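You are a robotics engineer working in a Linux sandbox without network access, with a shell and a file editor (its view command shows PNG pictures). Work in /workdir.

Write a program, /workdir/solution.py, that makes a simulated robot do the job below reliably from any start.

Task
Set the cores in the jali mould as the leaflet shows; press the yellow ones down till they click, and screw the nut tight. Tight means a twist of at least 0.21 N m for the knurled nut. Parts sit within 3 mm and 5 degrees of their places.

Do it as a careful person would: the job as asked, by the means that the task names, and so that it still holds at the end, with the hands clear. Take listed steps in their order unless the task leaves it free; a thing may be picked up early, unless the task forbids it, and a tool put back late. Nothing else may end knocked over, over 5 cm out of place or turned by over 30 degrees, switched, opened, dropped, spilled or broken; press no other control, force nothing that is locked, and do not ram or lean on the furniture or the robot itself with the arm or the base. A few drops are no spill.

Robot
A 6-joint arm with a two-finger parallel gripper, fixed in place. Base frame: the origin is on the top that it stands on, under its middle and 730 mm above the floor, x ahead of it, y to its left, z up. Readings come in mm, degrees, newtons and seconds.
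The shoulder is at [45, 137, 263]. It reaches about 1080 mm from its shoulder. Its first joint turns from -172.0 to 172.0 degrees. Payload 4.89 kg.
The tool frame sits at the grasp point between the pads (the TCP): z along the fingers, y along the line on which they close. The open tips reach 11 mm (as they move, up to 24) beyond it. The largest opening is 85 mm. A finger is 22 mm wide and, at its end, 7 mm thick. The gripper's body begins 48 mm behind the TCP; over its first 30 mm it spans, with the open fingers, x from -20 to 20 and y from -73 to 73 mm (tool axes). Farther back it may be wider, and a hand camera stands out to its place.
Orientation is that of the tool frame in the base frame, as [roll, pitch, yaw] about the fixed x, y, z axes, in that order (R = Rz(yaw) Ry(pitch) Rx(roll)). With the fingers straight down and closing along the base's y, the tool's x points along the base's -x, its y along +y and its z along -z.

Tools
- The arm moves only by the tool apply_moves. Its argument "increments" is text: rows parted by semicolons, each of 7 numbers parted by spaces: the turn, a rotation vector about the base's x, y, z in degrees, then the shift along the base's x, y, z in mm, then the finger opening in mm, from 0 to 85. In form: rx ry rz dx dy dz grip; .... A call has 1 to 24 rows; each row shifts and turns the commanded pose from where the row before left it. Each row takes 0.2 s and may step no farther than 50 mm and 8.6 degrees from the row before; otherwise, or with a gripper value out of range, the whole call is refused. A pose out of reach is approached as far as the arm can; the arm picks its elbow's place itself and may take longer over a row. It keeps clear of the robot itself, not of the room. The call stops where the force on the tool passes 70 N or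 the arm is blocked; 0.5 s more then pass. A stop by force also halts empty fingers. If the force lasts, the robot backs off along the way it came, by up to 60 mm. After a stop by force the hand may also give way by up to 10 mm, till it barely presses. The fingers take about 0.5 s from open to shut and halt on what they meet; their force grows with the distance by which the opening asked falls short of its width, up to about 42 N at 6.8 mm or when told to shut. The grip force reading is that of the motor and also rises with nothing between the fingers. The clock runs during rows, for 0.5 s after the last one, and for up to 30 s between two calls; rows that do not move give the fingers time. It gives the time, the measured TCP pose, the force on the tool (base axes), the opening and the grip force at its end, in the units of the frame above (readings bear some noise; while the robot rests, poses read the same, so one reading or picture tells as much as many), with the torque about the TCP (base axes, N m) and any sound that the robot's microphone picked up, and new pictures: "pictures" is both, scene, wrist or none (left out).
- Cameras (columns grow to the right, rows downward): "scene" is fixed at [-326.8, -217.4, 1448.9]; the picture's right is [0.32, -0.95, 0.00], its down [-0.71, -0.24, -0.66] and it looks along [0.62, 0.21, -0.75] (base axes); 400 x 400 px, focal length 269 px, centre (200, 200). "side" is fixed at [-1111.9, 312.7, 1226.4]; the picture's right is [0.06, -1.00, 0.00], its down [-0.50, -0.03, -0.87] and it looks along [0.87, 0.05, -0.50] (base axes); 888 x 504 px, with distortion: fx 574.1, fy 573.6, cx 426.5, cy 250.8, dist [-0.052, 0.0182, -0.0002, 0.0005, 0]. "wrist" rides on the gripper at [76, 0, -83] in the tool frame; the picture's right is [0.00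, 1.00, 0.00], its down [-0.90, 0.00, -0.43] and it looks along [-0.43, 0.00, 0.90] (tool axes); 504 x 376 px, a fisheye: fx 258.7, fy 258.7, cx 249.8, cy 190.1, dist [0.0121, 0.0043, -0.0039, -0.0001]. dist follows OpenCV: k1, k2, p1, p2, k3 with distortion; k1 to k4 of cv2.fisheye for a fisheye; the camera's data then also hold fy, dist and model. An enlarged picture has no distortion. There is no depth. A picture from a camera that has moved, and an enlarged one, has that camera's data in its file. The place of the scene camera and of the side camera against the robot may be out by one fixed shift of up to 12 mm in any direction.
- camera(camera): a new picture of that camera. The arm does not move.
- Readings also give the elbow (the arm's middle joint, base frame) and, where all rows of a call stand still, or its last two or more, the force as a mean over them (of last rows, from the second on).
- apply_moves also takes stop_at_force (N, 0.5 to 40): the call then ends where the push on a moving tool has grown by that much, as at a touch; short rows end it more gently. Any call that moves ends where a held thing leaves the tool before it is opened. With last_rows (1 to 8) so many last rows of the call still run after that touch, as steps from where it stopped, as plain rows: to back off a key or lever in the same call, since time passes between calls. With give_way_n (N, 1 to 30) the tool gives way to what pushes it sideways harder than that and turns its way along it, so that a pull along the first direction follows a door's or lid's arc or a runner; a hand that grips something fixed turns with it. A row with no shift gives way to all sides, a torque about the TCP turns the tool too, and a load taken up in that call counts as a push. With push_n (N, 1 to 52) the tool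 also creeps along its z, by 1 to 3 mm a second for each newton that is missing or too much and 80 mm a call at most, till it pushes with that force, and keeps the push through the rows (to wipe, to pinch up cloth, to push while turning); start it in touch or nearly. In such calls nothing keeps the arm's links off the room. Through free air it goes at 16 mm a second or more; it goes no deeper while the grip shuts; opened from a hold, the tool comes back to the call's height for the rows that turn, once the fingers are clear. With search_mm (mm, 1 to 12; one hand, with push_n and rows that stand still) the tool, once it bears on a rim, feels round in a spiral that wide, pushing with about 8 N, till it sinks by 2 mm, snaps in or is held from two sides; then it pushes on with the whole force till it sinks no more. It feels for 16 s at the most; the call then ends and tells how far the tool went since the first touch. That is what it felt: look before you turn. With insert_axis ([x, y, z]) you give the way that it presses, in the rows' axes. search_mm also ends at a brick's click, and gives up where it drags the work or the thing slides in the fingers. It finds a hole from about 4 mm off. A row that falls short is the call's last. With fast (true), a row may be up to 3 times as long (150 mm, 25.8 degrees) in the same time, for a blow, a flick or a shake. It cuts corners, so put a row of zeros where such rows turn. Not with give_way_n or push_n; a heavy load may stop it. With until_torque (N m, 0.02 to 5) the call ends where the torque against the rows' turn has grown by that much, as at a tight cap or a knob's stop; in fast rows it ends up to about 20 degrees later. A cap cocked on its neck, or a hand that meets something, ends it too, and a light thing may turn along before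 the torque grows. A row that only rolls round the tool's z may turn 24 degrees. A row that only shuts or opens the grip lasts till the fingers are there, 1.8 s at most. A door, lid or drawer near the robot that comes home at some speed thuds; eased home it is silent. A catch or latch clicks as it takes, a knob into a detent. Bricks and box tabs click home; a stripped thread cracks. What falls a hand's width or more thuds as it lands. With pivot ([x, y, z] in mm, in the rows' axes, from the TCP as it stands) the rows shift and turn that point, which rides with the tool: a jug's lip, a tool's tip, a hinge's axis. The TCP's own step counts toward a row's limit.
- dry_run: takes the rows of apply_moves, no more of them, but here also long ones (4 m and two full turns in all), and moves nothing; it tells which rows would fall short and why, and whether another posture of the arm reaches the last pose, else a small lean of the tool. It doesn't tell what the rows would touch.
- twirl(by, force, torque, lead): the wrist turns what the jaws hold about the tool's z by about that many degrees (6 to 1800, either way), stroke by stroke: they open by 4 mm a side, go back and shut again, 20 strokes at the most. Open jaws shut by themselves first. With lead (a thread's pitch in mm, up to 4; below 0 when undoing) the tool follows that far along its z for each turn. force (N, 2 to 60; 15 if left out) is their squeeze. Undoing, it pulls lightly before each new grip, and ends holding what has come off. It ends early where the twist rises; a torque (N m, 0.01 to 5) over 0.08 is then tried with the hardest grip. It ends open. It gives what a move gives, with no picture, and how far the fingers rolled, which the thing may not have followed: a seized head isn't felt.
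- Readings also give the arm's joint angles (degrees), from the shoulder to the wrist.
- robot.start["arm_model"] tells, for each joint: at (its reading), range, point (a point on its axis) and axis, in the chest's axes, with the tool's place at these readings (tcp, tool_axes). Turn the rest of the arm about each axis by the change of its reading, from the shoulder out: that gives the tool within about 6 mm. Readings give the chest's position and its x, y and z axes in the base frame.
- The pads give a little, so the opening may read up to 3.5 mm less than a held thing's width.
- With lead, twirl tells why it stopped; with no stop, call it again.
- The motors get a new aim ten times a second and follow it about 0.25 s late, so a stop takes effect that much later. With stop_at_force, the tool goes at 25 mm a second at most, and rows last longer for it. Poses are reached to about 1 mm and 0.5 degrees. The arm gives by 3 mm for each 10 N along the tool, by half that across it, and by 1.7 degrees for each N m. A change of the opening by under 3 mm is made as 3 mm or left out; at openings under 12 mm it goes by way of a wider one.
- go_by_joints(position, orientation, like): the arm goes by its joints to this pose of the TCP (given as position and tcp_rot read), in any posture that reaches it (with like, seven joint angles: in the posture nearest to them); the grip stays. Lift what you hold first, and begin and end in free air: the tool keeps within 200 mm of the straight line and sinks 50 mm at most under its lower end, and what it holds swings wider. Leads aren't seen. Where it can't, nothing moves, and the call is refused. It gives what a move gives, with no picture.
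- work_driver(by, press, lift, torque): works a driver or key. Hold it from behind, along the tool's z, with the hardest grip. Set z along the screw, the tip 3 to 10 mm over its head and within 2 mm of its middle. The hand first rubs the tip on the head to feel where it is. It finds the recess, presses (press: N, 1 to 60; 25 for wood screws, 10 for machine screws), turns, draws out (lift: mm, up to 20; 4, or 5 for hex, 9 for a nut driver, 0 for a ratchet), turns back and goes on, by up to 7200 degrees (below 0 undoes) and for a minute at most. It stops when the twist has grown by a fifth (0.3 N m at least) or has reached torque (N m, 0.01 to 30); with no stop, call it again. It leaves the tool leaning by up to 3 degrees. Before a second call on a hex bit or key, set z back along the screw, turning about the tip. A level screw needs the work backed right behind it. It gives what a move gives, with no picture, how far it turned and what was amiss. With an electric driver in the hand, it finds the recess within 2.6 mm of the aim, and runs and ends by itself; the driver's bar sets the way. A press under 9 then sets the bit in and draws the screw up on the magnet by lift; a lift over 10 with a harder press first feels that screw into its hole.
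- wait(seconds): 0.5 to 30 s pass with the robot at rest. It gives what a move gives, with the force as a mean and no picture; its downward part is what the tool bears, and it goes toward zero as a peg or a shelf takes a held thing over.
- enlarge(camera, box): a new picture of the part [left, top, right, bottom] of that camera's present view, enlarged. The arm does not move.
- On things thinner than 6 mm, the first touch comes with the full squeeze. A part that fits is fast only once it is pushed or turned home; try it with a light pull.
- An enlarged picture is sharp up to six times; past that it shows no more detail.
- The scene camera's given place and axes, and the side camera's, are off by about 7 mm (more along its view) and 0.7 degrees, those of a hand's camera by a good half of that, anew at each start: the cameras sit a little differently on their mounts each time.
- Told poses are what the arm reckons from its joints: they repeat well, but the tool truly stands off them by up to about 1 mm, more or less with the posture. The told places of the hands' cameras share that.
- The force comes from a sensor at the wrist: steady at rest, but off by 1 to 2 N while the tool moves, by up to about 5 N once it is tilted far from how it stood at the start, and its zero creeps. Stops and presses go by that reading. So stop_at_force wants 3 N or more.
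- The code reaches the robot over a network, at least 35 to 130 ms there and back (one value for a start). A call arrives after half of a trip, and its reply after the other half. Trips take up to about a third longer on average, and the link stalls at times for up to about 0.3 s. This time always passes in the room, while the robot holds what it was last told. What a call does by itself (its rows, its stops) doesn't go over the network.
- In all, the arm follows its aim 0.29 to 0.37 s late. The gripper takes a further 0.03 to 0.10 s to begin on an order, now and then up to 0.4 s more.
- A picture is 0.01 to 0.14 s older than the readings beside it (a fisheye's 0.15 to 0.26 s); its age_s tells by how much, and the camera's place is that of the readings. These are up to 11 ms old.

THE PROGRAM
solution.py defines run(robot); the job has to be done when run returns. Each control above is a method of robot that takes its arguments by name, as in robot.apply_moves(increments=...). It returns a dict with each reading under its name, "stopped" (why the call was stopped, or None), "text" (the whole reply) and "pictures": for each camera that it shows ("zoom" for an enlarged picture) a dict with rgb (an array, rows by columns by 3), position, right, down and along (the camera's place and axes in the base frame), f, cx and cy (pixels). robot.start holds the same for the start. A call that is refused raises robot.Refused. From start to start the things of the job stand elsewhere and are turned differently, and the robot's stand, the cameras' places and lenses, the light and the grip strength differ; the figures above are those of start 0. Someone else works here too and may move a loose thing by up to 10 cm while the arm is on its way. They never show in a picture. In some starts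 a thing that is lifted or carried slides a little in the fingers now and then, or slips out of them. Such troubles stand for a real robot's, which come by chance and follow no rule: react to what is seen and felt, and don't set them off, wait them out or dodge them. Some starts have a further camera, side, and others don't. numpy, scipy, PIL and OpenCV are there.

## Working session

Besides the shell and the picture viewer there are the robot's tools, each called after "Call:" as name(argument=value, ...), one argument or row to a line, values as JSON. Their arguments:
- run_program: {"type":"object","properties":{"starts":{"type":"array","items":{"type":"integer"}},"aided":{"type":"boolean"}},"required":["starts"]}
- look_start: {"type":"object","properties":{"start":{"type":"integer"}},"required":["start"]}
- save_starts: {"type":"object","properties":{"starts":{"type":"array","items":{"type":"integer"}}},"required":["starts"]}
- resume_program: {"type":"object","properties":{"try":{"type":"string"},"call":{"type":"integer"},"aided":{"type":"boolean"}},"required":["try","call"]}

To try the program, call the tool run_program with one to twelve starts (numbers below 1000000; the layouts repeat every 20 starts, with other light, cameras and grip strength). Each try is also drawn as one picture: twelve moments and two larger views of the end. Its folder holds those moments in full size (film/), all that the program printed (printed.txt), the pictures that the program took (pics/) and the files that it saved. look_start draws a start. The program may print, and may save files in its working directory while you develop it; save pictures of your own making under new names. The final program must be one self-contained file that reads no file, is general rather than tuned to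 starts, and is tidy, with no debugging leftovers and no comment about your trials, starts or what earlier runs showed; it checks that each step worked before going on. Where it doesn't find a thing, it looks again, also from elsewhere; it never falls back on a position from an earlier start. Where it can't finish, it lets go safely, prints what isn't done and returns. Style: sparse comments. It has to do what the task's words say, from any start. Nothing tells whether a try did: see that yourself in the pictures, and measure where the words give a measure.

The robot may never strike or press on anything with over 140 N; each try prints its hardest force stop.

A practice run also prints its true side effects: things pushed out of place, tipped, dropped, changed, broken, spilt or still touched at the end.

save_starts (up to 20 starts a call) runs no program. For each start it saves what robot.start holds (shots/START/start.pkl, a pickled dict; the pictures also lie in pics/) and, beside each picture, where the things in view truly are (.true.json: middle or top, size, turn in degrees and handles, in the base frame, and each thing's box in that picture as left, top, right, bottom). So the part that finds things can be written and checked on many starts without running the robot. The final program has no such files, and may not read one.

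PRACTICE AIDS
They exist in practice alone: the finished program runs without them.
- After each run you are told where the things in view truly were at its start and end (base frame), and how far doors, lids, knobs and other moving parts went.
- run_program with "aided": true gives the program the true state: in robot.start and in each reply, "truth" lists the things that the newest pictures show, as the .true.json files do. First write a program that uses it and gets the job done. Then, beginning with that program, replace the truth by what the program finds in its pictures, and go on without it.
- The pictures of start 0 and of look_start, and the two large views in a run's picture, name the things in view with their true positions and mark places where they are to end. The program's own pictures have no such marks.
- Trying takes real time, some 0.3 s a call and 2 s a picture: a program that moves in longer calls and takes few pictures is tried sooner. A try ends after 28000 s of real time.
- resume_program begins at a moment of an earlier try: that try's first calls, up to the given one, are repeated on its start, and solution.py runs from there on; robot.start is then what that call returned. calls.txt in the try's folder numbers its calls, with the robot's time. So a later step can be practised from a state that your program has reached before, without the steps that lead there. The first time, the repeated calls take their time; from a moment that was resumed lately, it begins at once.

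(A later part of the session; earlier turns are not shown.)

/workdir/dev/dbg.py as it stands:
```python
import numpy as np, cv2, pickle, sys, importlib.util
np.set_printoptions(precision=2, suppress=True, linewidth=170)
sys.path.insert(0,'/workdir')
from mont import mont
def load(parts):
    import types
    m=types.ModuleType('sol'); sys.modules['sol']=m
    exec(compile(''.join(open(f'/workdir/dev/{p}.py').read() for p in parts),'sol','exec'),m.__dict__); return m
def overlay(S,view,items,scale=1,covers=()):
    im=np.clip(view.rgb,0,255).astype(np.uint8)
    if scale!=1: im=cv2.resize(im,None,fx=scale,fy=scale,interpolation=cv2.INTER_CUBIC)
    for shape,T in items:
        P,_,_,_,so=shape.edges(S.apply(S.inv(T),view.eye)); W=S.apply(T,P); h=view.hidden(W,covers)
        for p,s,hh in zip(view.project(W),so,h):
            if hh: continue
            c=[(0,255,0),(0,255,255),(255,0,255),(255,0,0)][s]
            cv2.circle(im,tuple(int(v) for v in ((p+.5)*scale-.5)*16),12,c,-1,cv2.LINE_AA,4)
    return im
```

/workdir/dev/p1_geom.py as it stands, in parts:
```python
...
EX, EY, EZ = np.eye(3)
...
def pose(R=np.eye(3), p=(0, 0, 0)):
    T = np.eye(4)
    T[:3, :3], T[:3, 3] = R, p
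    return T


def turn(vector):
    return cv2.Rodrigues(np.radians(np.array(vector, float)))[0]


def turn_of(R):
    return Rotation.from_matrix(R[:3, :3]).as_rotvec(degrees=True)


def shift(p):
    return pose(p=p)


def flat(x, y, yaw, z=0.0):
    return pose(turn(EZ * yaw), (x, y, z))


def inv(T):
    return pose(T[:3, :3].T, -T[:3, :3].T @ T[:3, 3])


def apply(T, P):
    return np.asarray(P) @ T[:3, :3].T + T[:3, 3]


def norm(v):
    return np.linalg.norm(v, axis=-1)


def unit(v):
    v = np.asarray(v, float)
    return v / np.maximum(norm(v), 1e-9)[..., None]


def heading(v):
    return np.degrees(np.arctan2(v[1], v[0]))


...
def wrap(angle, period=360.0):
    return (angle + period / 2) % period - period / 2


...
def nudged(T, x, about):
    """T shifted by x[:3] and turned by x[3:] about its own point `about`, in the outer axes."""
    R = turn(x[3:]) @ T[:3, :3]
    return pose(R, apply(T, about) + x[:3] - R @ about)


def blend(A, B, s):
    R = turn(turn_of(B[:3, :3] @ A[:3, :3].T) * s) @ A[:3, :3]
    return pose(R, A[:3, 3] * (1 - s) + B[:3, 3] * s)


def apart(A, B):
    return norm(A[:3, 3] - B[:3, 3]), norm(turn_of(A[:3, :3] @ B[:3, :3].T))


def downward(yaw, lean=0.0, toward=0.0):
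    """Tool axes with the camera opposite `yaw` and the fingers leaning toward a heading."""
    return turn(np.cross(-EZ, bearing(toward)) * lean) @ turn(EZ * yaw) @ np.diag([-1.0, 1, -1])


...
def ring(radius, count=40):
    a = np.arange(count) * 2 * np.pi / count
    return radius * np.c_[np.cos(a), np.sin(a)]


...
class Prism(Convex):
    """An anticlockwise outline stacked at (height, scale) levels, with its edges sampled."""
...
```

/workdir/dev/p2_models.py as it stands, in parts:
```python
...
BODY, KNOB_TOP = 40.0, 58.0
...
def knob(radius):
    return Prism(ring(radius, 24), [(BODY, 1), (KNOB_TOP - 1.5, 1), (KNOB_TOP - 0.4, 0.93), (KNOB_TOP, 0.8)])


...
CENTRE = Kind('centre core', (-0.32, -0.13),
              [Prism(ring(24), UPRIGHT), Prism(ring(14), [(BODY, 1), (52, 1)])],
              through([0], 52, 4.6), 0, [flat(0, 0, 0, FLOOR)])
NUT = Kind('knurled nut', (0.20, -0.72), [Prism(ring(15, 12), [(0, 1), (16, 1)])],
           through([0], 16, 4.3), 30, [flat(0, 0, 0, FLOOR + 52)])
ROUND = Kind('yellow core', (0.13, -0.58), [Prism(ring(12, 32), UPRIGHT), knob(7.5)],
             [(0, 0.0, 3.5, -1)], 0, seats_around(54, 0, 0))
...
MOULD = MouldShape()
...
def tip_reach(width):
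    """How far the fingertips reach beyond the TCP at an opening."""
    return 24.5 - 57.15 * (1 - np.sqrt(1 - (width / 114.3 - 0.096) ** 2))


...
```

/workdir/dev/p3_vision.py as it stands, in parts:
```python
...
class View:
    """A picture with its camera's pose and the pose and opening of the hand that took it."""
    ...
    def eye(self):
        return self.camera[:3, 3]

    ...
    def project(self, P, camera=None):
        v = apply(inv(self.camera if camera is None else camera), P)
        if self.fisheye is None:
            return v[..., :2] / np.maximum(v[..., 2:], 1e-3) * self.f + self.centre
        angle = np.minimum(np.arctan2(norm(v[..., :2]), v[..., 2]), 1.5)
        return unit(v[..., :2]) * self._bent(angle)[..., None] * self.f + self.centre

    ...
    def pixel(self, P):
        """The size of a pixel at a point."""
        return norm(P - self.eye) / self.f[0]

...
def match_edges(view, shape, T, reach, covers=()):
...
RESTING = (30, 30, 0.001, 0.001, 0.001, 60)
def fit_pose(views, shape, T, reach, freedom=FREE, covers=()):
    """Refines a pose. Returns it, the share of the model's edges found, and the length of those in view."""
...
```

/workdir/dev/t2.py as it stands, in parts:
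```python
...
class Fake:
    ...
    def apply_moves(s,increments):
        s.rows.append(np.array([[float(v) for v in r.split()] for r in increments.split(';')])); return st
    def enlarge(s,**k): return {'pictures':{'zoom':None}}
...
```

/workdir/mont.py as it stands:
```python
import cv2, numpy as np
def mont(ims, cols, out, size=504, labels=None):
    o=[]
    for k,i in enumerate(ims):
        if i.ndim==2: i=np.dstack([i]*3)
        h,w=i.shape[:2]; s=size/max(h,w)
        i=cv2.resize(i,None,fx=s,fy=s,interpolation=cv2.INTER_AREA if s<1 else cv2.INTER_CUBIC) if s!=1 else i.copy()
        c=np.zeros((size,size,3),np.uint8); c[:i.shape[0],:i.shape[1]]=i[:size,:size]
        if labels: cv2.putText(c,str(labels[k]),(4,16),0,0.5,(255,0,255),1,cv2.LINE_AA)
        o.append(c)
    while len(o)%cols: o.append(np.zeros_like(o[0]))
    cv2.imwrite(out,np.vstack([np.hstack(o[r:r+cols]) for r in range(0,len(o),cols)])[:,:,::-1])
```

View /workdir/m.png

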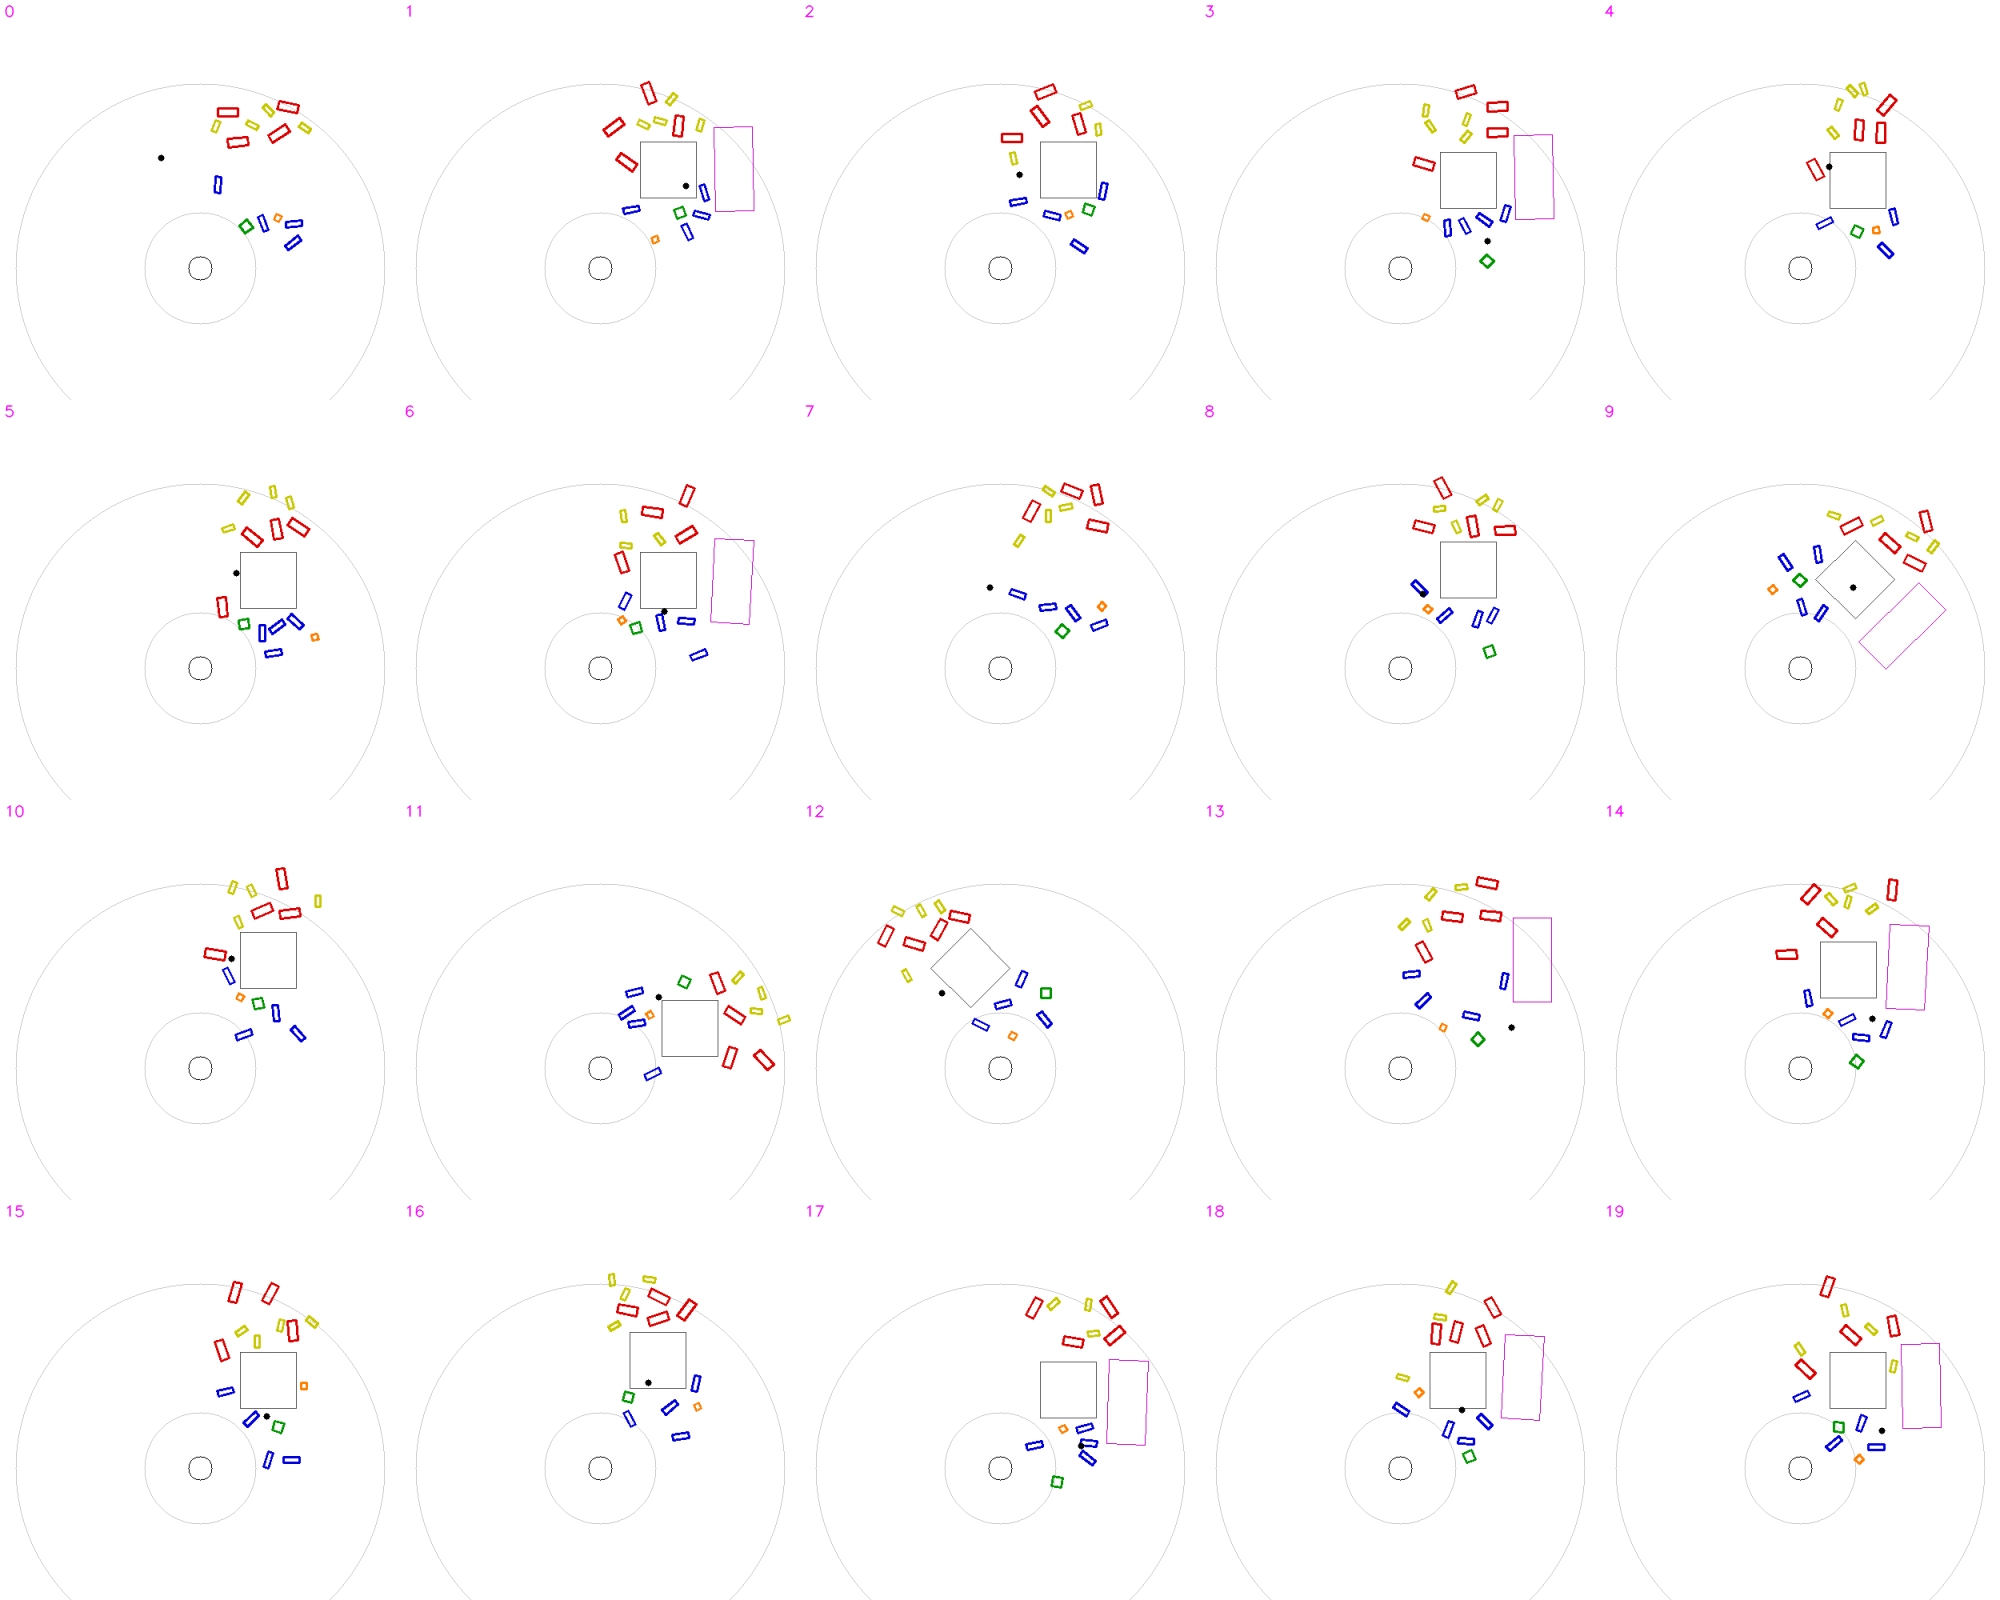

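View /workdir/runs/007_start12/pics/000_wrist.png

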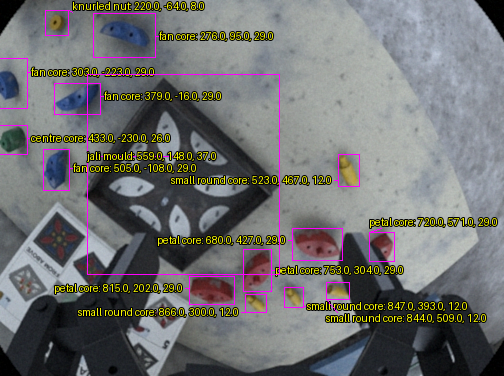

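```bash
cd /workdir && python3 - <<'E'
import re
s=open('dev/p2_models.py').read()
s=s.replace("Prism(ring(14), [(BODY, 1), (52, 1)])","Prism(ring(13), [(BODY, 1), (52, 1)])")
s=s.replace("[Prism(ring(15, 12), [(0, 1), (16, 1)])],","[Prism(ring(15, 12), [(4, 1), (16, 1)]), Prism(ring(9, 24), [(0, 1), (4, 1)])],")
s=s.replace("knob(7.5)","knob(7)")
open('dev/p2_models.py','w').write(s)
E
cat > dev/p4_arm.py <<'E'


# ---------------------------------------------------------------- the arm

SHOULDER = np.array([60.0, 0, 263])
UPPER_ARM, FOREARM, SIDESTEP, WRIST, HAND = 425.0, 392.0, 134.0, 100.0, 242.0
JOINT_LOW = np.array([-165, -60, 12, -55, 14, -168])
JOINT_HIGH = np.array([165, 100, 154, 262, 166, 168])


def dot(a, b):
    return (a * b).sum(-1)


def arm_axes(q1):
    c, s = np.cos(q1), np.sin(q1)
    return np.stack([c, s, 0 * c], -1), np.stack([-s, c, 0 * c], -1)


def joints_at(T):
    """Joint angles for tool poses, elbow up; NaN where there are none."""
    x, z = T[..., :3, 0], T[..., :3, 2]
    P = T[..., :3, 3] - HAND * z - SHOULDER
    with np.errstate(invalid='ignore', divide='ignore'):
        q1 = np.arctan2(P[..., 1], P[..., 0]) - np.arcsin(SIDESTEP / norm(P[..., :2]))
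        out, side = arm_axes(q1)
        link = unit(np.cross(z, side))
        a, b = dot(P - WRIST * link, out), (P - WRIST * link)[..., 2]
        q3 = np.arccos((a * a + b * b - UPPER_ARM ** 2 - FOREARM ** 2) / (2 * UPPER_ARM * FOREARM))
        q2 = np.arctan2(a, b) - np.arctan2(FOREARM * np.sin(q3), UPPER_ARM + FOREARM * np.cos(q3))
        q4 = q2 + q3 - np.arctan2(-link[..., 2], dot(link, out))
        q6 = np.arctan2(dot(np.cross(x, link), z), -dot(link, x))
        return np.degrees(np.stack([q1, q2, q3, q4, np.arccos(dot(z, side)), q6], -1))


def arm_at(q):
    """Tool poses for joint angles, and the ends of the arm's links."""
    q1, q2, q3, q4, q5, q6 = np.moveaxis(np.radians(q), -1, 0)[..., None]
    out, side = arm_axes(q1[..., 0])
    elbow = SHOULDER + UPPER_ARM * (np.sin(q2) * out + np.cos(q2) * EZ)
    wrist = elbow + FOREARM * (np.sin(q2 + q3) * out + np.cos(q2 + q3) * EZ)
    link = np.cos(q2 + q3 - q4) * out - np.sin(q2 + q3 - q4) * EZ
    z = np.cos(q5) * side - np.sin(q5) * np.cross(link, side)
    x = -np.cos(q6) * link - np.sin(q6) * np.cross(z, link)
    knee = wrist + SIDESTEP * side
    root = knee + WRIST * link
    T = np.zeros(x.shape[:-1] + (4, 4))
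    T[..., :3, :], T[..., 3, 3] = np.stack([x, np.cross(z, x), z, root + HAND * z], -1), 1
    links = [(SHOULDER + 138 * side, elbow + 138 * side, 62, 8), (elbow + 138 * side, elbow, 64, 3),
             (elbow, wrist, 46, 10), (wrist - 10 * side, knee, 46, 4), (knee - 15 * link, root, 46, 4),
             (root - 15 * z, root + 60 * z, 46, 3)]
    return T, links


def joint_room(q):
    """Degrees to the nearest joint limit; negative where out of reach."""
    return np.nan_to_num(np.minimum(q - JOINT_LOW, JOINT_HIGH - q).min(-1), nan=-99)


class Trouble(Exception):
    """A step did not work out."""


class Arm:
    """Sends rows and keeps track of the commanded pose."""

    def __init__(self, robot):
        self.robot = robot
        self.read(robot.start)
        self.aim, self.opening = self.tool, 85.0

    def read(self, reply):
        self.reply = reply
        self.tool = pose(Rotation.from_euler('xyz', reply['tcp_rot'], degrees=True).as_matrix(), reply['position'])
        self.force = np.array(reply.get('mean force') or reply['wrist_force'], float)
        self.width = reply['grip_width']

    def steps(self, poses, step, pitch):
        """Rows through the poses, each with the commanded pose that it leaves."""
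        out, now = [], self.aim
        for A, B in zip([self.aim, *poses], poses):
            distance, angle = apart(A, B)
            count = int(np.ceil(max(distance / step, angle / pitch, 1e-3)))
            for k in range(1, count + 1):
                T = blend(A, B, k / count)
                row = np.r_[turn_of(T[:3, :3] @ now[:3, :3].T).round(2), (T[:3, 3] - now[:3, 3]).round(1)]
                now = pose(turn(row[:3]) @ now[:3, :3], now[:3, 3] + row[3:])
                out.append((row, now))
        return out

    def text(self, rows):
        return '; '.join(' '.join('%.2f' % v for v in (*row, self.opening)) for row, _ in rows)

    def move(self, poses, step=45.0, pitch=8.0, settle=0, **options):
        """Goes through the poses. Returns why it stopped short, or None."""
        rows = self.steps(list(poses), step, pitch)
        rows += [(np.zeros(6), rows[-1][1] if rows else self.aim)] * settle
        for k in range(0, len(rows), 24):
            start, end = self.aim, rows[k:k + 24][-1][1]
            self.read(self.robot.apply_moves(increments=self.text(rows[k:k + 24]), **options))
            stopped = self.reply['stopped']
            if stopped and 'as much as was asked' in stopped:
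                way = unit(end[:3, 3] - start[:3, 3])
                self.aim = shift(way * (way @ (self.tool[:3, 3] - start[:3, 3]))) @ start
            else:
                self.aim = self.tool if stopped else end
            if stopped:
                return stopped
        return None

    def set_opening(self, opening, settle=1):
        self.opening = float(np.clip(opening, 0, 85))
        self.move([], settle=settle)


class Eye:
    """The wrist camera. Its mount is refined once the mould has been seen from several sides."""

    def __init__(self, arm):
        self.arm, self.lens = arm, arm.robot.start['pictures']['wrist']
        self.told_mount = inv(arm.tool) @ self.told(self.lens)
        self.mount, self.table_tint = self.told_mount, np.zeros(2)

    @staticmethod
    def told(picture):
        axes = Rotation.from_matrix(np.c_[picture['right'], picture['down'], picture['along']])
        return pose(axes.as_matrix(), picture['position'])

    def view(self, picture):
        tool = pose(self.told(picture)[:3, :3] @ self.told_mount[:3, :3].T, self.arm.tool[:3, 3])
        return View(picture, tool, self.mount, self.arm.width, self.table_tint)

    def wide(self):
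        return self.view(self.arm.robot.camera(camera='wrist')['pictures']['wrist'])

    def zoom(self, points, border=6.0):
        lens = View(self.lens, self.arm.tool, self.mount, self.arm.width, self.table_tint)
        uv = lens.project(points)
        middle = np.clip((uv.min(0) + uv.max(0)) / 2, 30, lens.size - 30)
        half = max(30, np.ptp(uv, axis=0).max() / 2 + border / lens.pixel(points.mean(0)))
        part = np.r_[np.maximum(middle - half, 0), np.minimum(middle + half, lens.size)]
        return self.view(self.arm.robot.enlarge(camera='wrist', box=[int(v) for v in part])['pictures']['zoom'])

    def facing(self, target, distance, R, squint=-0.3):
        """The tool pose with these axes from which the camera sees the target clear of the fingers."""
        return pose(R, target - R @ (unit([squint, 0, 1]) * distance + self.mount[:3, 3]))

    def calibrate(self, views, mould):
        """Fits mount and mould pose together to views from different sides."""
        for reach in (4, 2, 1):
            matches = [match_edges(v, MOULD, fit_pose([v], MOULD, mould, reach)[0], 0.5) for v in views]
            mount = self.mount

            def misses(x):
                T, X = nudged(mould, x[6:], MOULD.middle), mount @ pose(turn(x[3:6]), x[:3])
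                edges = [m.misses(T, m.view.tool @ X) * np.sqrt(m.weights / 100) for m in matches]
                return np.concatenate([*edges, 0.03 * x[:3], 0.1 * x[3:6], [0.3 * T[2, 3]], 2 * T[:2, 2]])

            x = least_squares(misses, np.zeros(12), loss='soft_l1', f_scale=0.1).x
            mould, self.mount = nudged(mould, x[6:], MOULD.middle), mount @ pose(turn(x[3:6]), x[:3])
            for v in views:
                v.camera = v.tool @ self.mount
        return mould
E
cat > dev/t4.py <<'E'
from dbg import *
S=load(['p1_geom','p2_models','p3_vision','p4_arm'])
from scipy.spatial.transform import Rotation as Rot
L=pickle.load(open('/workdir/runs/006_start1/log.pkl','rb'))
for tag,r,w in L:
    T=S.pose(Rot.from_euler('xyz',r['tcp_rot'],degrees=True).as_matrix(),r['position'])
    q=S.joints_at(T); print(q-np.delete(r['joint angles'],2), S.apart(S.arm_at(q)[0],T))
class R: start=pickle.load(open('/workdir/shots/1/start.pkl','rb'))
arm=S.Arm(R); eye=S.Eye(arm); print(eye.told_mount)
import time
for sel in ([0,1,2,3],[0,2,3],[0,1,3,4,5],range(11),[0,1],[4,5,6]):
    eye.mount=eye.told_mount; V=[]
    for i in sel: arm.read(L[i][1]); V.append(eye.view(L[i][2]))
    t=time.time(); M=eye.calibrate(V,S.flat(550,-340,0)); print(sel,M[:3,3],S.turn_of(M),eye.mount[:3,3],S.turn_of(S.inv(eye.told_mount)@eye.mount),time.time()-t)
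for s in range(20):
    R.start=pickle.load(open(f'/workdir/shots/{s}/start.pkl','rb')); e=S.Eye(S.Arm(R)); print(s,e.told_mount[:3,3],S.turn_of(e.told_mount),R.start['chest position'],round(e.lens['f']))
E
cd dev && python3 t4.py
```

```text
[-0.05 -0.04  0.06  0.01  0.   -0.05] (np.float64(1.3923737144427707e-13), np.float64(7.008534158468207e-15))
[-0.01 -0.03  0.04  0.04 -0.03 -0.01] (np.float64(2.0691316789454157e-13), np.float64(1.3130533177576924e-14))
[ 0.01 -0.03 -0.01  0.04 -0.02  0.01] (np.float64(1.7053025658242404e-13), np.float64(2.134045778692539e-14))
[ 0.06 -0.05  0.02  0.11  0.02  0.06] (np.float64(5.684341886080802e-14), np.float64(2.7200265442839255e-14))
[-0.04  0.05 -0.04  0.   -0.04 -0.06] (np.float64(1.530555893832145e-13), np.float64(1.7173242747873704e-14))
[-0.02  0.04  0.04 -0.03  0.01  0.01] (np.float64(8.526512829121202e-14), np.float64(1.1337521846213261e-14))
[-0.04 -0.04 -0.    0.08 -0.01  0.09] (np.float64(2.7847474288855413e-13), np.float64(5.951111123149514e-15))
[-0.02 -0.01  0.02  0.02  0.06  0.03] (np.float64(1.632702903446565e-13), np.float64(2.5866467087659637e-14))
[ 0.    0.05 -0.09 -0.11  0.03  0.  ] (np.float64(6.355287432313019e-14), np.float64(5.337525513274123e-15))
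[ 0.03 -0.03  0.08  0.09 -0.01 -0.07] (np.float64(8.526512829121202e-14), np.float64(1.2651910216748068e-14))
[ 0.02  0.02  0.02 -0.01 -0.08  0.02] (np.float64(1.7053025658242404e-13), np.float64(1.970580511859376e-14))
[ 0.05 -0.01  0.03 -0.01 -0.    0.05] (np.float64(7.652779469160725e-14), np.float64(7.535330913136211e-15))
[ 0.    0.    0.01  0.18  0.02 -0.12] (np.float64(2.330753469956438e-13), np.float64(4.2653604572636145e-14))
[ 0.01  0.01  0.03  0.02 -0.04  0.03] (np.float64(1.2710574864626038e-13), np.float64(3.8161844885322105e-14))
[-0.03  0.01 -0.02 -0.05  0.03  0.05] (np.float64(1.6465591878409878e-13), np.float64(3.3005832091880525e-14))
[ 0.05  0.01 -0.05 -0.01  0.02  0.07] (np.float64(1.4561792860887974e-13), np.float64(5.432010401563128e-15))
[[ -0.    -0.9   -0.43  76.8 ]
 [  1.    -0.    -0.    -1.07]
 [  0.    -0.43   0.9  -84.9 ]
 [  0.     0.     0.     1.  ]]
[0, 1, 2, 3] [ 550.27 -339.47   -0.03] [-0.11  0.    1.22] [ 77.43  -0.88 -80.29] [ 0.09  0.65 -1.33] 0.3697347640991211
[0, 2, 3] [ 550.19 -339.56   -0.01] [-0.13  0.04 -4.14] [ 77.13   6.61 -80.34] [ 0.13 -1.65  3.52] 0.2818946838378906
[0, 1, 3, 4, 5] [ 550.34 -339.37    0.26] [-0.08  0.02 -0.02] [ 77.53   1.04 -80.57] [ 0.06  0.1  -0.22] 0.4567551612854004
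range(0, 11) [ 550.3  -339.48    0.32] [-0.05  0.04 -0.05] [ 77.39   0.95 -80.65] [ 0.1   0.09 -0.2 ] 0.9909641742706299
[0, 1] [ 550.45 -339.49    0.  ] [-0.06 -0.06 -0.06] [ 77.34   0.65 -80.25] [ 0.06  0.16 -0.14] 0.18940162658691406
[4, 5, 6] [ 550.38 -339.56    0.45] [-0.1   0.12 -0.11] [ 77.     1.28 -80.89] [ 0.14  0.02 -0.18] 0.2371530532836914
0 [ 77.   -0.2 -83.9] [-20.05 -19.97  88.32] [0.1, -0.0, 263.1] 259
1 [ 76.8   -1.07 -84.9 ] [-19.91 -20.02  88.41] [0.0, -0.0, 262.8] 259
2 [ 76.5   1.  -84.5] [-19.97 -20.01  88.43] [-0.3, -0.2, 262.9] 259
3 [ 77.6  -0.8 -84.9] [-20.   -19.95  88.49] [0.0, 0.1, 262.8] 259
4 [ 77.6   0.3 -84.8] [-19.95 -20.01  88.39] [0.1, 0.1, 263.0] 259
5 [ 76.15  -0.13 -85.13] [-20.01 -20.05  88.44] [0.0, 0.0, 262.9] 259
6 [ 76.45   0.91 -84.77] [-20.03 -19.92  88.3 ] [-0.0, 0.2, 263.0] 259
7 [ 76.7   0.8 -84.7] [-19.93 -19.93  88.41] [-0.0, -0.0, 263.1] 259
8 [ 78.     0.37 -84.9 ] [-19.91 -20.03  88.36] [0.0, -0.0, 263.1] 259
9 [ 77.1  -1.2 -85. ] [-20.01 -20.05  88.32] [-0.0, 0.1, 262.9] 259
10 [ 76.8  -0.9 -84.8] [-19.9  -20.1   88.35] [-0.1, 0.1, 263.0] 259
11 [ 76.7    1.01 -84.8 ] [-19.91 -19.95  88.35] [-0.1, -0.1, 263.0] 259
12 [ 76.1    0.45 -84.8 ] [-19.92 -19.97  88.32] [0.1, 0.0, 262.9] 259
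13 [ 76.6   0.7 -85. ] [-19.96 -20.01  88.33] [0.0, 0.1, 262.9] 259
14 [ 76.5  -0.6 -84.7] [-20.08 -20.01  88.43] [-0.2, 0.1, 263.2] 259
15 [ 77.6    0.39 -84.6 ] [-19.98 -19.93  88.38] [-0.1, -0.1, 263.1] 259
16 [ 77.2   0.9 -84.9] [-19.91 -20.09  88.25] [0.2, 0.1, 262.8] 259
17 [ 77.5   0.1 -84.8] [-20.04 -20.07  88.37] [-0.1, 0.1, 262.8] 259
18 [ 75.94   1.13 -82.67] [-20.05 -20.12  88.35] [-0.1, 0.2, 263.0] 259
19 [ 77.75   0.15 -84.66] [-20.   -20.    88.35] [0.1, -0.0, 262.9] 259
```

```bash
cd /workdir && sed -i 's/0.03 \* x\[:3\], 0.1 \* x\[3:6\]/0.04 * x[:3], 0.3 * x[3:6]/' dev/p4_arm.py && cat > dev/e4.py <<'E'

import pickle
np.set_printoptions(precision=2, suppress=True, linewidth=170)
def run(robot):
    arm=Arm(robot); eye=Eye(arm); eye.table_tint=np.array([0.04,-0.15]); log=[]
    def show(tag):
        r=arm.reply; print(tag,r['t'],arm.tool[:3,3],'err',arm.tool[:3,3]-arm.aim[:3,3],'F',arm.force,'T',r['torque'],'w',r['grip_width'],r['finger_force'],r['stopped'])
    def full(tag): print(tag,'TEXT',' | '.join(l for l in arm.reply['text'].split('\n') if not l.startswith(('joint','chest','elbow'))))
    def go(T,**k):
        qa,qb=joints_at(arm.aim),joints_at(T); n=int(np.ceil(np.abs(qa-qb).max()/6))+1
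        assert joint_room(qb)>0,qb
        s=arm.move(list(arm_at(qa+(qb-qa)*np.linspace(0,1,n+1)[1:,None])[0]),**k)
        if s: print('STOP',s)
    def zoom(P,tag,T=None):
        v=eye.zoom(P); log.append((tag,v.rgb.astype(np.uint8),v.f,v.centre,v.tool,v.camera,arm.width,T)); return v
    up=lambda T,d: shift(EZ*d)@T
    M=flat(550,-340,0); corners=apply(M,MOULD.plate.corners); V=[]
    for yaw,lean,tw in [(0,0,0),(-40,25,-140),(-170,0,0),(-90,20,0),(40,25,60)]:
        go(eye.facing(M[:3,3],330,downward(yaw,lean,tw)),settle=3); V.append(zoom(corners,'cal'))
    M=eye.calibrate(V,M); print(M[:3,3],turn_of(M),eye.mount[:3,3])
    def look(kind,T,yaw,tag):
        go(eye.facing(apply(T,kind.middle),230,downward(yaw),-0.45),settle=3)
        v=zoom(apply(T,kind.corners),tag,T); T2,q,n=fit_pose([v],kind,T,4,RESTING); print(tag,'fit',T2[:3,3],turn_of(T2),q,n); return T2
    def held(kind,H,tag):
        v=zoom(apply(arm.tool@H,kind.corners),tag,arm.tool@H); T2,q,n=fit_pose([v],kind,v.tool@H,2.5)
        H2=inv(v.tool)@T2; print(tag,'held',H2[:3,3]-H[:3,3],turn_of(H2@inv(H)),round(q,2),round(n)); return H2
    def pick(kind,T,G,width,tag):
        arm.opening=width+16; go(G@shift([0,0,-70]),settle=1); arm.move([G],step=15,settle=2); show(tag+' down')
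        arm.set_opening(0,2); show(tag+' shut'); H=inv(arm.tool)@T; H=held(kind,H,tag+' shut')
        arm.move([up(arm.aim,90)],step=25,settle=3); show(tag+' lifted'); return held(kind,H,tag+' lifted')
    def put(kind,H,S,rise,tag,yaw=None):
        if yaw is not None:
            S=min((S@flat(0,0,a) for a in range(0,360,2)),key=lambda X:apart(X@inv(H),pose(downward(yaw)))[1])
        go(up(S@inv(H),max(rise,80)+10),settle=1)
        arm.move([up(S@inv(H),rise+5)],step=15,settle=3); show(tag+' hover'); H=held(kind,H,tag+' hover')
        v=zoom(corners,tag+' mould'); M2,q,n=fit_pose([v],MOULD,M,2,RESTING,[(v.tool@H,s) for s in kind.solids]); print('  mould',M2[:3,3]-M[:3,3],turn_of(M2),q,n)
        arm.move([up(S@inv(H),rise+3)],settle=2); show(tag+' aligned')
        arm.move([up(S@inv(H),-4)],step=2,stop_at_force=5); show(tag+' touch'); full(tag)
        arm.move([],settle=3); show(tag+' rest'); print('   part',apply(inv(S),(arm.tool@H)[:3,3])); return H,S
    def leave(kind,S,width,tag):
        arm.set_opening(width+14,2); show(tag+' open'); arm.move([arm.aim@shift([0,0,-70])],step=20,settle=3)
        v=zoom(apply(S,kind.corners),tag+' after',S); T2,q,n=fit_pose([v],kind,S,3); print(tag,'after',apply(inv(S),T2[:3,3]),turn_of(inv(S)@T2),q,n)
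    def top(T,z,width,yaw): return pose(downward(yaw),apply(T,[0,0,z+tip_reach(width)]))
    try:
        T=look(CENTRE,flat(337,-401,0),-60,'green'); H=pick(CENTRE,T,top(T,42,26,-60),26,'green')
        H,S=put(CENTRE,H,M@CENTRE.seats[0],70,'green',-45); leave(CENTRE,S,26,'green')
        arm.move([up(arm.aim,60)])
        T=look(NUT,flat(203,-276,110),-100,'nut'); yaw=-100+wrap(heading(T[:3,0])+15+100,30)
        H=pick(NUT,T,top(T,6,29,yaw),29,'nut')
        H,S=put(NUT,H,M@NUT.seats[0],18,'nut',-45)
        for k in range(6):
            arm.read(robot.twirl(by=1800,force=15,torque=0.3,lead=1.25)); arm.aim=arm.tool; show('twirl'); full('twirl')
            zoom(apply(S,np.r_[NUT.corners,NUT.corners+[0,0,18]]),'twirl',S)
            if arm.reply['stopped']: break
        leave(NUT,S,29,'nut')
    finally:
        pickle.dump(log,open('log.pkl','wb'))
E
cat dev/p1_geom.py dev/p2_models.py dev/p3_vision.py dev/p4_arm.py dev/e4.py > solution.py
```

```text
(no output)
```

Call:
run_program(
  starts=[1],
  aided=true,
)

```text
start 1: the program ran to its end; ended at 255 s after 54 calls; force stops 0; side effects: none; picture: runs/008_start1/film.png
truly, at the start (base frame, mm): petal core middle [589.0, -133.0, 29.0], turned 54.0 degrees; petal core middle [765.0, -70.0, 29.0], turned -53.0 degrees; petal core middle [769.0, -393.0, 29.0], turned 175.0 degrees; petal core middle [934.0, -243.0, 29.0], turned 21.0 degrees; fan core middle [351.0, -157.0, 29.0], turned 100.0 degrees; fan core middle [324.0, -508.0, 29.0], turned 76.0 degrees; fan core middle [240.0, -437.0, 29.0], turned 25.0 degrees; fan core middle [437.0, -522.0, 29.0], turned 17.0 degrees; centre core middle [337.0, -401.0, 26.0], turned -71.0 degrees; small round core middle [904.0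, -358.0, 12.0], turned 142.0 degrees; small round core middle [794.0, -301.0, 12.0], turned 76.0 degrees; small round core middle [777.0, -218.0, 12.0], turned -115.0 degrees; small round core middle [774.0, -503.0, 12.0], turned -15.0 degrees; knurled nut middle [203.0, -276.0, 8.0], turned 110.0 degrees; jali mould middle [550.0, -340.0, 37.0], turned 180.0 degrees; leaflet middle [554.0, -671.0, 133.0], turned -179.0 degrees
truly, at the end (base frame, mm): petal core middle [589.0, -133.0, 29.0], turned 54.0 degrees; petal core middle [765.0, -70.0, 29.0], turned -53.0 degrees; petal core middle [769.0, -393.0, 29.0], turned 175.0 degrees; petal core middle [934.0, -243.0, 29.0], turned 21.0 degrees; fan core middle [351.0, -157.0, 29.0], turned 100.0 degrees; fan core middle [324.0, -508.0, 29.0], turned 76.0 degrees; fan core middle [240.0, -437.0, 29.0], turned 25.0 degrees; fan core middle [437.0, -522.0, 29.0], turned 17.0 degrees; centre core middle [550.0, -339.0, 30.0], turned -65.0 degrees; small round core middle [794.0, -301.0, 12.0], turned 76.0 degrees; small round core middle [777.0, -218.0, 12.0], turned -115.0 degrees; small round core middle [774.0, -503.0, 12.0], turned -15.0 degrees; knurled nut middle [550.0, -340.0, 64.0], turned 127.0 degrees; jali mould middle [550.0, -340.0, 37.0], turned -180.0 degrees; leaflet middle [554.0, -671.0, 133.0], turned -179.0 degrees
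9.9] err [0.4 0.  0.1] F [ 0.14 -0.19 -0.41] T [0.02, -0.02, 0.03] w 28.8 34.8 None
nut hover held [ 0.12  0.   -0.12] [ 0.02  0.05 -0.16] 0.93 122
  mould [ 0.35  0.11 -0.  ] [-0.09  0.04  0.11] 0.9576801593828739 1497.8192952708555
nut aligned 73.8 [ 550.6 -339.2  107.6] err [ 0.1  0.  -0.1] F [ 0.04 -0.18 -0.13] T [0.04, 0.01, 0.02] w 28.8 36.1 None
nut touch 76.4 [ 550.6 -339.4   93.9] err [ 0.1 -0.2  0. ] F [0.6 0.6 0.5] T [-0.08, 0.04, -0.16] w 28.4 34.2 stopped in row 10: the force on the tool changed by as much as was asked; the commanded pose now lies on the row's line, as far along as the tool got
nut TEXT t: 76.4 | position: [550.6, -339.4, 93.9] | tcp_rot: [-179.6, -1.1, 134.1] | wrist_force: [0.6, 0.6, 0.5] | torque: [-0.08, 0.04, -0.16] | grip_width: 28.4 | finger_force: 34.2 | stopped in row 10: the force on the tool changed by as much as was asked; the commanded pose now lies on the row's line, as far along as the tool got
nut rest 77.9 [ 550.6 -339.4   93.9] err [ 0.1 -0.2  0. ] F [0.38 0.6  0.39] T [-0.07, 0.02, -0.47] w 28.4 33.8 None
   part [-0.16  0.2   7.18]
twirl 139.4 [ 550.9 -339.7   90.9] err [0. 0. 0.] F [0.24 0.19 0.36] T [-0.06, 0.04, 0.02] w 43.2 0.0 None
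twirl TEXT t: 139.4 | position: [550.9, -339.7, 90.9] | tcp_rot: [-178.7, 0.8, -15.4] | wrist_force: [0.3, 0.4, 0.4] | mean force: [0.24, 0.19, 0.36] | torque: [-0.06, 0.04, 0.02] | grip_width: 43.2 | finger_force: 0.0 | fingers rolled: 871.0 | strokes: 7
twirl 203.0 [ 550.6 -339.8   87.6] err [0. 0. 0.] F [0.25 0.38 0.17] T [-0.05, 0.04, 0.01] w 42.0 0.0 None
twirl TEXT t: 203.0 | position: [550.6, -339.8, 87.6] | tcp_rot: [-178.8, 0.6, -15.2] | wrist_force: [0.3, 0.4, 0.2] | mean force: [0.25, 0.38, 0.17] | torque: [-0.05, 0.04, 0.01] | grip_width: 42.0 | finger_force: 0.0 | fingers rolled: 900.0 | strokes: 6
twirl 251.2 [ 550.  -339.3   86.1] err [0. 0. 0.] F [ 0.19  0.59 -0.05] T [-0.08, 0.01, 0.0] w 42.0 0.1 the twist at the wrist rose to the torque asked for
twirl TEXT t: 251.2 | position: [550.0, -339.3, 86.1] | tcp_rot: [179.1, -1.6, 149.3] | wrist_force: [0.1, 0.5, -0.1] | mean force: [0.19, 0.59, -0.05] | torque: [-0.08, 0.01, 0.0] | grip_width: 42.0 | finger_force: 0.1 | fingers rolled: 410.0 | strokes: 5 | stopped: the twist at the wrist rose to the torque asked for
nut open 252.6 [ 550.  -339.3   86.1] err [0. 0. 0.] F [ 0.17  0.6  -0.05] T [-0.11, -0.03, 0.0] w 42.0 0.2 None
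nut after [ 0.03 -0.24 -0.76] [-0.04  1.54  6.88] 0.9850953515854154 152.1525629672325
```

```bash
cd /workdir && cut -c1-260 runs/008_start1/printed.txt | head -40; cat > dev/t5.py <<'E'
from dbg import *
S=load(['p1_geom','p2_models','p3_vision','p4_arm'])
L=pickle.load(open(sys.argv[1]+'/log.pkl','rb'))
L=[l for l in L if l[0]!='cal'][int(sys.argv[2]) if len(sys.argv)>2 else 0:][:20]
mont([l[1] for l in L],5,'/workdir/m.png',400,[l[0] for l in L])
E
cd dev; python3 t5.py ../runs/008_start1
```

```text
[ 550.24 -339.53    0.14] [-0.09  0.04  0.12] [ 77.66   0.58 -80.35]
green fit [ 337.04 -400.83   -0.  ] [-0.    0.    4.19] 0.9657311556107956 291.81483465560007
green down 33.7 [ 337.2 -400.7   66. ] err [ 0.2  0.1 -0. ] F [ 0.14 -0.24  0.37] T [0.01, 0.01, 0.01] w 42.0 0.1 None
green shut 35.1 [ 337.3 -400.6   66.1] err [0.3 0.2 0.1] F [ 0.31 -0.06  0.57] T [0.04, 0.02, 0.02] w 25.6 36.0 None
green shut held [-0.18  0.25 -0.  ] [-0.09  0.04 -2.4 ] 0.97 232
green lifted 37.6 [ 337.2 -400.4  156.6] err [0.2 0.4 0.6] F [ 0.08  0.4  -0.19] T [0.0, 0.02, -0.01] w 25.6 35.7 None
green lifted held [-0.02  0.03  0.01] [-0.   -0.01  1.23] 0.96 234
green hover 41.9 [ 549.9 -339.2  145.3] err [-0.3 -0.1  0.1] F [ 0.07  0.   -0.28] T [-0.05, -0.02, 0.02] w 25.6 36.1 None
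green hover held [ 0.1   0.04 -0.19] [-0.07 -0.02 -1.63] 0.99 232
  mould [ 0.02 -0.07  0.  ] [-0.09  0.04  0.12] 0.9518085388657266 1490.2653882436223
green aligned 43.7 [ 550. -339.  143.] err [-0.3  0.2 -0.1] F [ 0.05 -0.03 -0.4 ] T [0.0, -0.04, 0.01] w 25.6 35.9 None
green touch 47.1 [ 550.7 -339.8  121.9] err [ 0.4 -0.6  0. ] F [ 0.6  0.4 -0.4] T [-0.05, 0.08, 0.01] w 25.6 35.4 stopped in row 14: the force on the tool changed by as much as was asked; the commanded pose now lies on the row's line, as far along as the tool 
green TEXT t: 47.1 | position: [550.7, -339.8, 121.9] | tcp_rot: [-179.9, 0.2, 133.2] | wrist_force: [0.6, 0.4, -0.4] | torque: [-0.05, 0.08, 0.01] | grip_width: 25.6 | finger_force: 35.4 | stopped in row 14: the force on the tool changed by as much as was ask
green rest 48.5 [ 550.7 -339.8  121.8] err [ 0.4 -0.6 -0.1] F [ 0.51  0.15 -0.46] T [-0.03, 0.08, 0.02] w 25.6 36.0 None
   part [ 0.17 -0.84 51.75]
green open 50.1 [ 550.7 -339.8  121.7] err [ 0.4 -0.6 -0.2] F [0.52 0.15 0.09] T [-0.03, 0.07, 0.01] w 40.4 0.0 None
green after [-0.1   0.44  0.35] [-0.04 -0.03 -0.93] 0.8890312745818106 278.9028329539957
nut fit [ 203.   -275.46   -0.  ] [ -0.     0.   109.89] 0.9348861000085082 151.67581884354786
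nut down 61.6 [ 203.5 -275.6   29.8] err [ 0.5 -0.1 -0. ] F [ 0.18 -0.01  0.76] T [-0.02, 0.02, 0.01] w 45.6 0.0 None
nut shut 63.7 [ 203.6 -275.5   29.9] err [0.6 0.  0.1] F [0.12 0.32 1.08] T [-0.09, 0.07, 0.02] w 28.8 35.7 None
nut shut held [-1.07  0.21  1.25] [ 0.57 -1.01  0.22] 0.95 122
nut lifted 66.1 [ 203.7 -275.1  120. ] err [0.7 0.4 0.2] F [ 0.08  0.7  -0.53] T [-0.06, 0.05, 0.0] w 28.8 35.9 None
nut lifted held [ 0.38  0.1  -0.45] [-0.56  0.07 -0.65] 0.92 122
nut hover 71.9 [ 550.8 -339.1  109.9] err [0.4 0.  0.1] F [ 0.14 -0.19 -0.41] T [0.02, -0.02, 0.03] w 28.8 34.8 None
nut hover held [ 0.12  0.   -0.12] [ 0.02  0.05 -0.16] 0.93 122
  mould [ 0.35  0.11 -0.  ] [-0.09  0.04  0.11] 0.9576801593828739 1497.8192952708555
nut aligned 73.8 [ 550.6 -339.2  107.6] err [ 0.1  0.  -0.1] F [ 0.04 -0.18 -0.13] T [0.04, 0.01, 0.02] w 28.8 36.1 None
nut touch 76.4 [ 550.6 -339.4   93.9] err [ 0.1 -0.2  0. ] F [0.6 0.6 0.5] T [-0.08, 0.04, -0.16] w 28.4 34.2 stopped in row 10: the force on the tool changed by as much as was asked; the commanded pose now lies on the row's line, as far along as the tool got
nut TEXT t: 76.4 | position: [550.6, -339.4, 93.9] | tcp_rot: [-179.6, -1.1, 134.1] | wrist_force: [0.6, 0.6, 0.5] | torque: [-0.08, 0.04, -0.16] | grip_width: 28.4 | finger_force: 34.2 | stopped in row 10: the force on the tool changed by as much as was asked
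nut rest 77.9 [ 550.6 -339.4   93.9] err [ 0.1 -0.2  0. ] F [0.38 0.6  0.39] T [-0.07, 0.02, -0.47] w 28.4 33.8 None
   part [-0.16  0.2   7.18]
twirl 139.4 [ 550.9 -339.7   90.9] err [0. 0. 0.] F [0.24 0.19 0.36] T [-0.06, 0.04, 0.02] w 43.2 0.0 None
twirl TEXT t: 139.4 | position: [550.9, -339.7, 90.9] | tcp_rot: [-178.7, 0.8, -15.4] | wrist_force: [0.3, 0.4, 0.4] | mean force: [0.24, 0.19, 0.36] | torque: [-0.06, 0.04, 0.02] | grip_width: 43.2 | finger_force: 0.0 | fingers rolled: 871.0 | strokes: 7
twirl 203.0 [ 550.6 -339.8   87.6] err [0. 0. 0.] F [0.25 0.38 0.17] T [-0.05, 0.04, 0.01] w 42.0 0.0 None
twirl TEXT t: 203.0 | position: [550.6, -339.8, 87.6] | tcp_rot: [-178.8, 0.6, -15.2] | wrist_force: [0.3, 0.4, 0.2] | mean force: [0.25, 0.38, 0.17] | torque: [-0.05, 0.04, 0.01] | grip_width: 42.0 | finger_force: 0.0 | fingers rolled: 900.0 | strokes: 6
twirl 251.2 [ 550.  -339.3   86.1] err [0. 0. 0.] F [ 0.19  0.59 -0.05] T [-0.08, 0.01, 0.0] w 42.0 0.1 the twist at the wrist rose to the torque asked for
twirl TEXT t: 251.2 | position: [550.0, -339.3, 86.1] | tcp_rot: [179.1, -1.6, 149.3] | wrist_force: [0.1, 0.5, -0.1] | mean force: [0.19, 0.59, -0.05] | torque: [-0.08, 0.01, 0.0] | grip_width: 42.0 | finger_force: 0.1 | fingers rolled: 410.0 | strokes: 5 | s
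nut open 252.6 [ 550.  -339.3   86.1] err [0. 0. 0.] F [ 0.17  0.6  -0.05] T [-0.11, -0.03, 0.0] w 42.0 0.2 None
nut after [ 0.03 -0.24 -0.76] [-0.04  1.54  6.88] 0.9850953515854154 152.1525629672325
```

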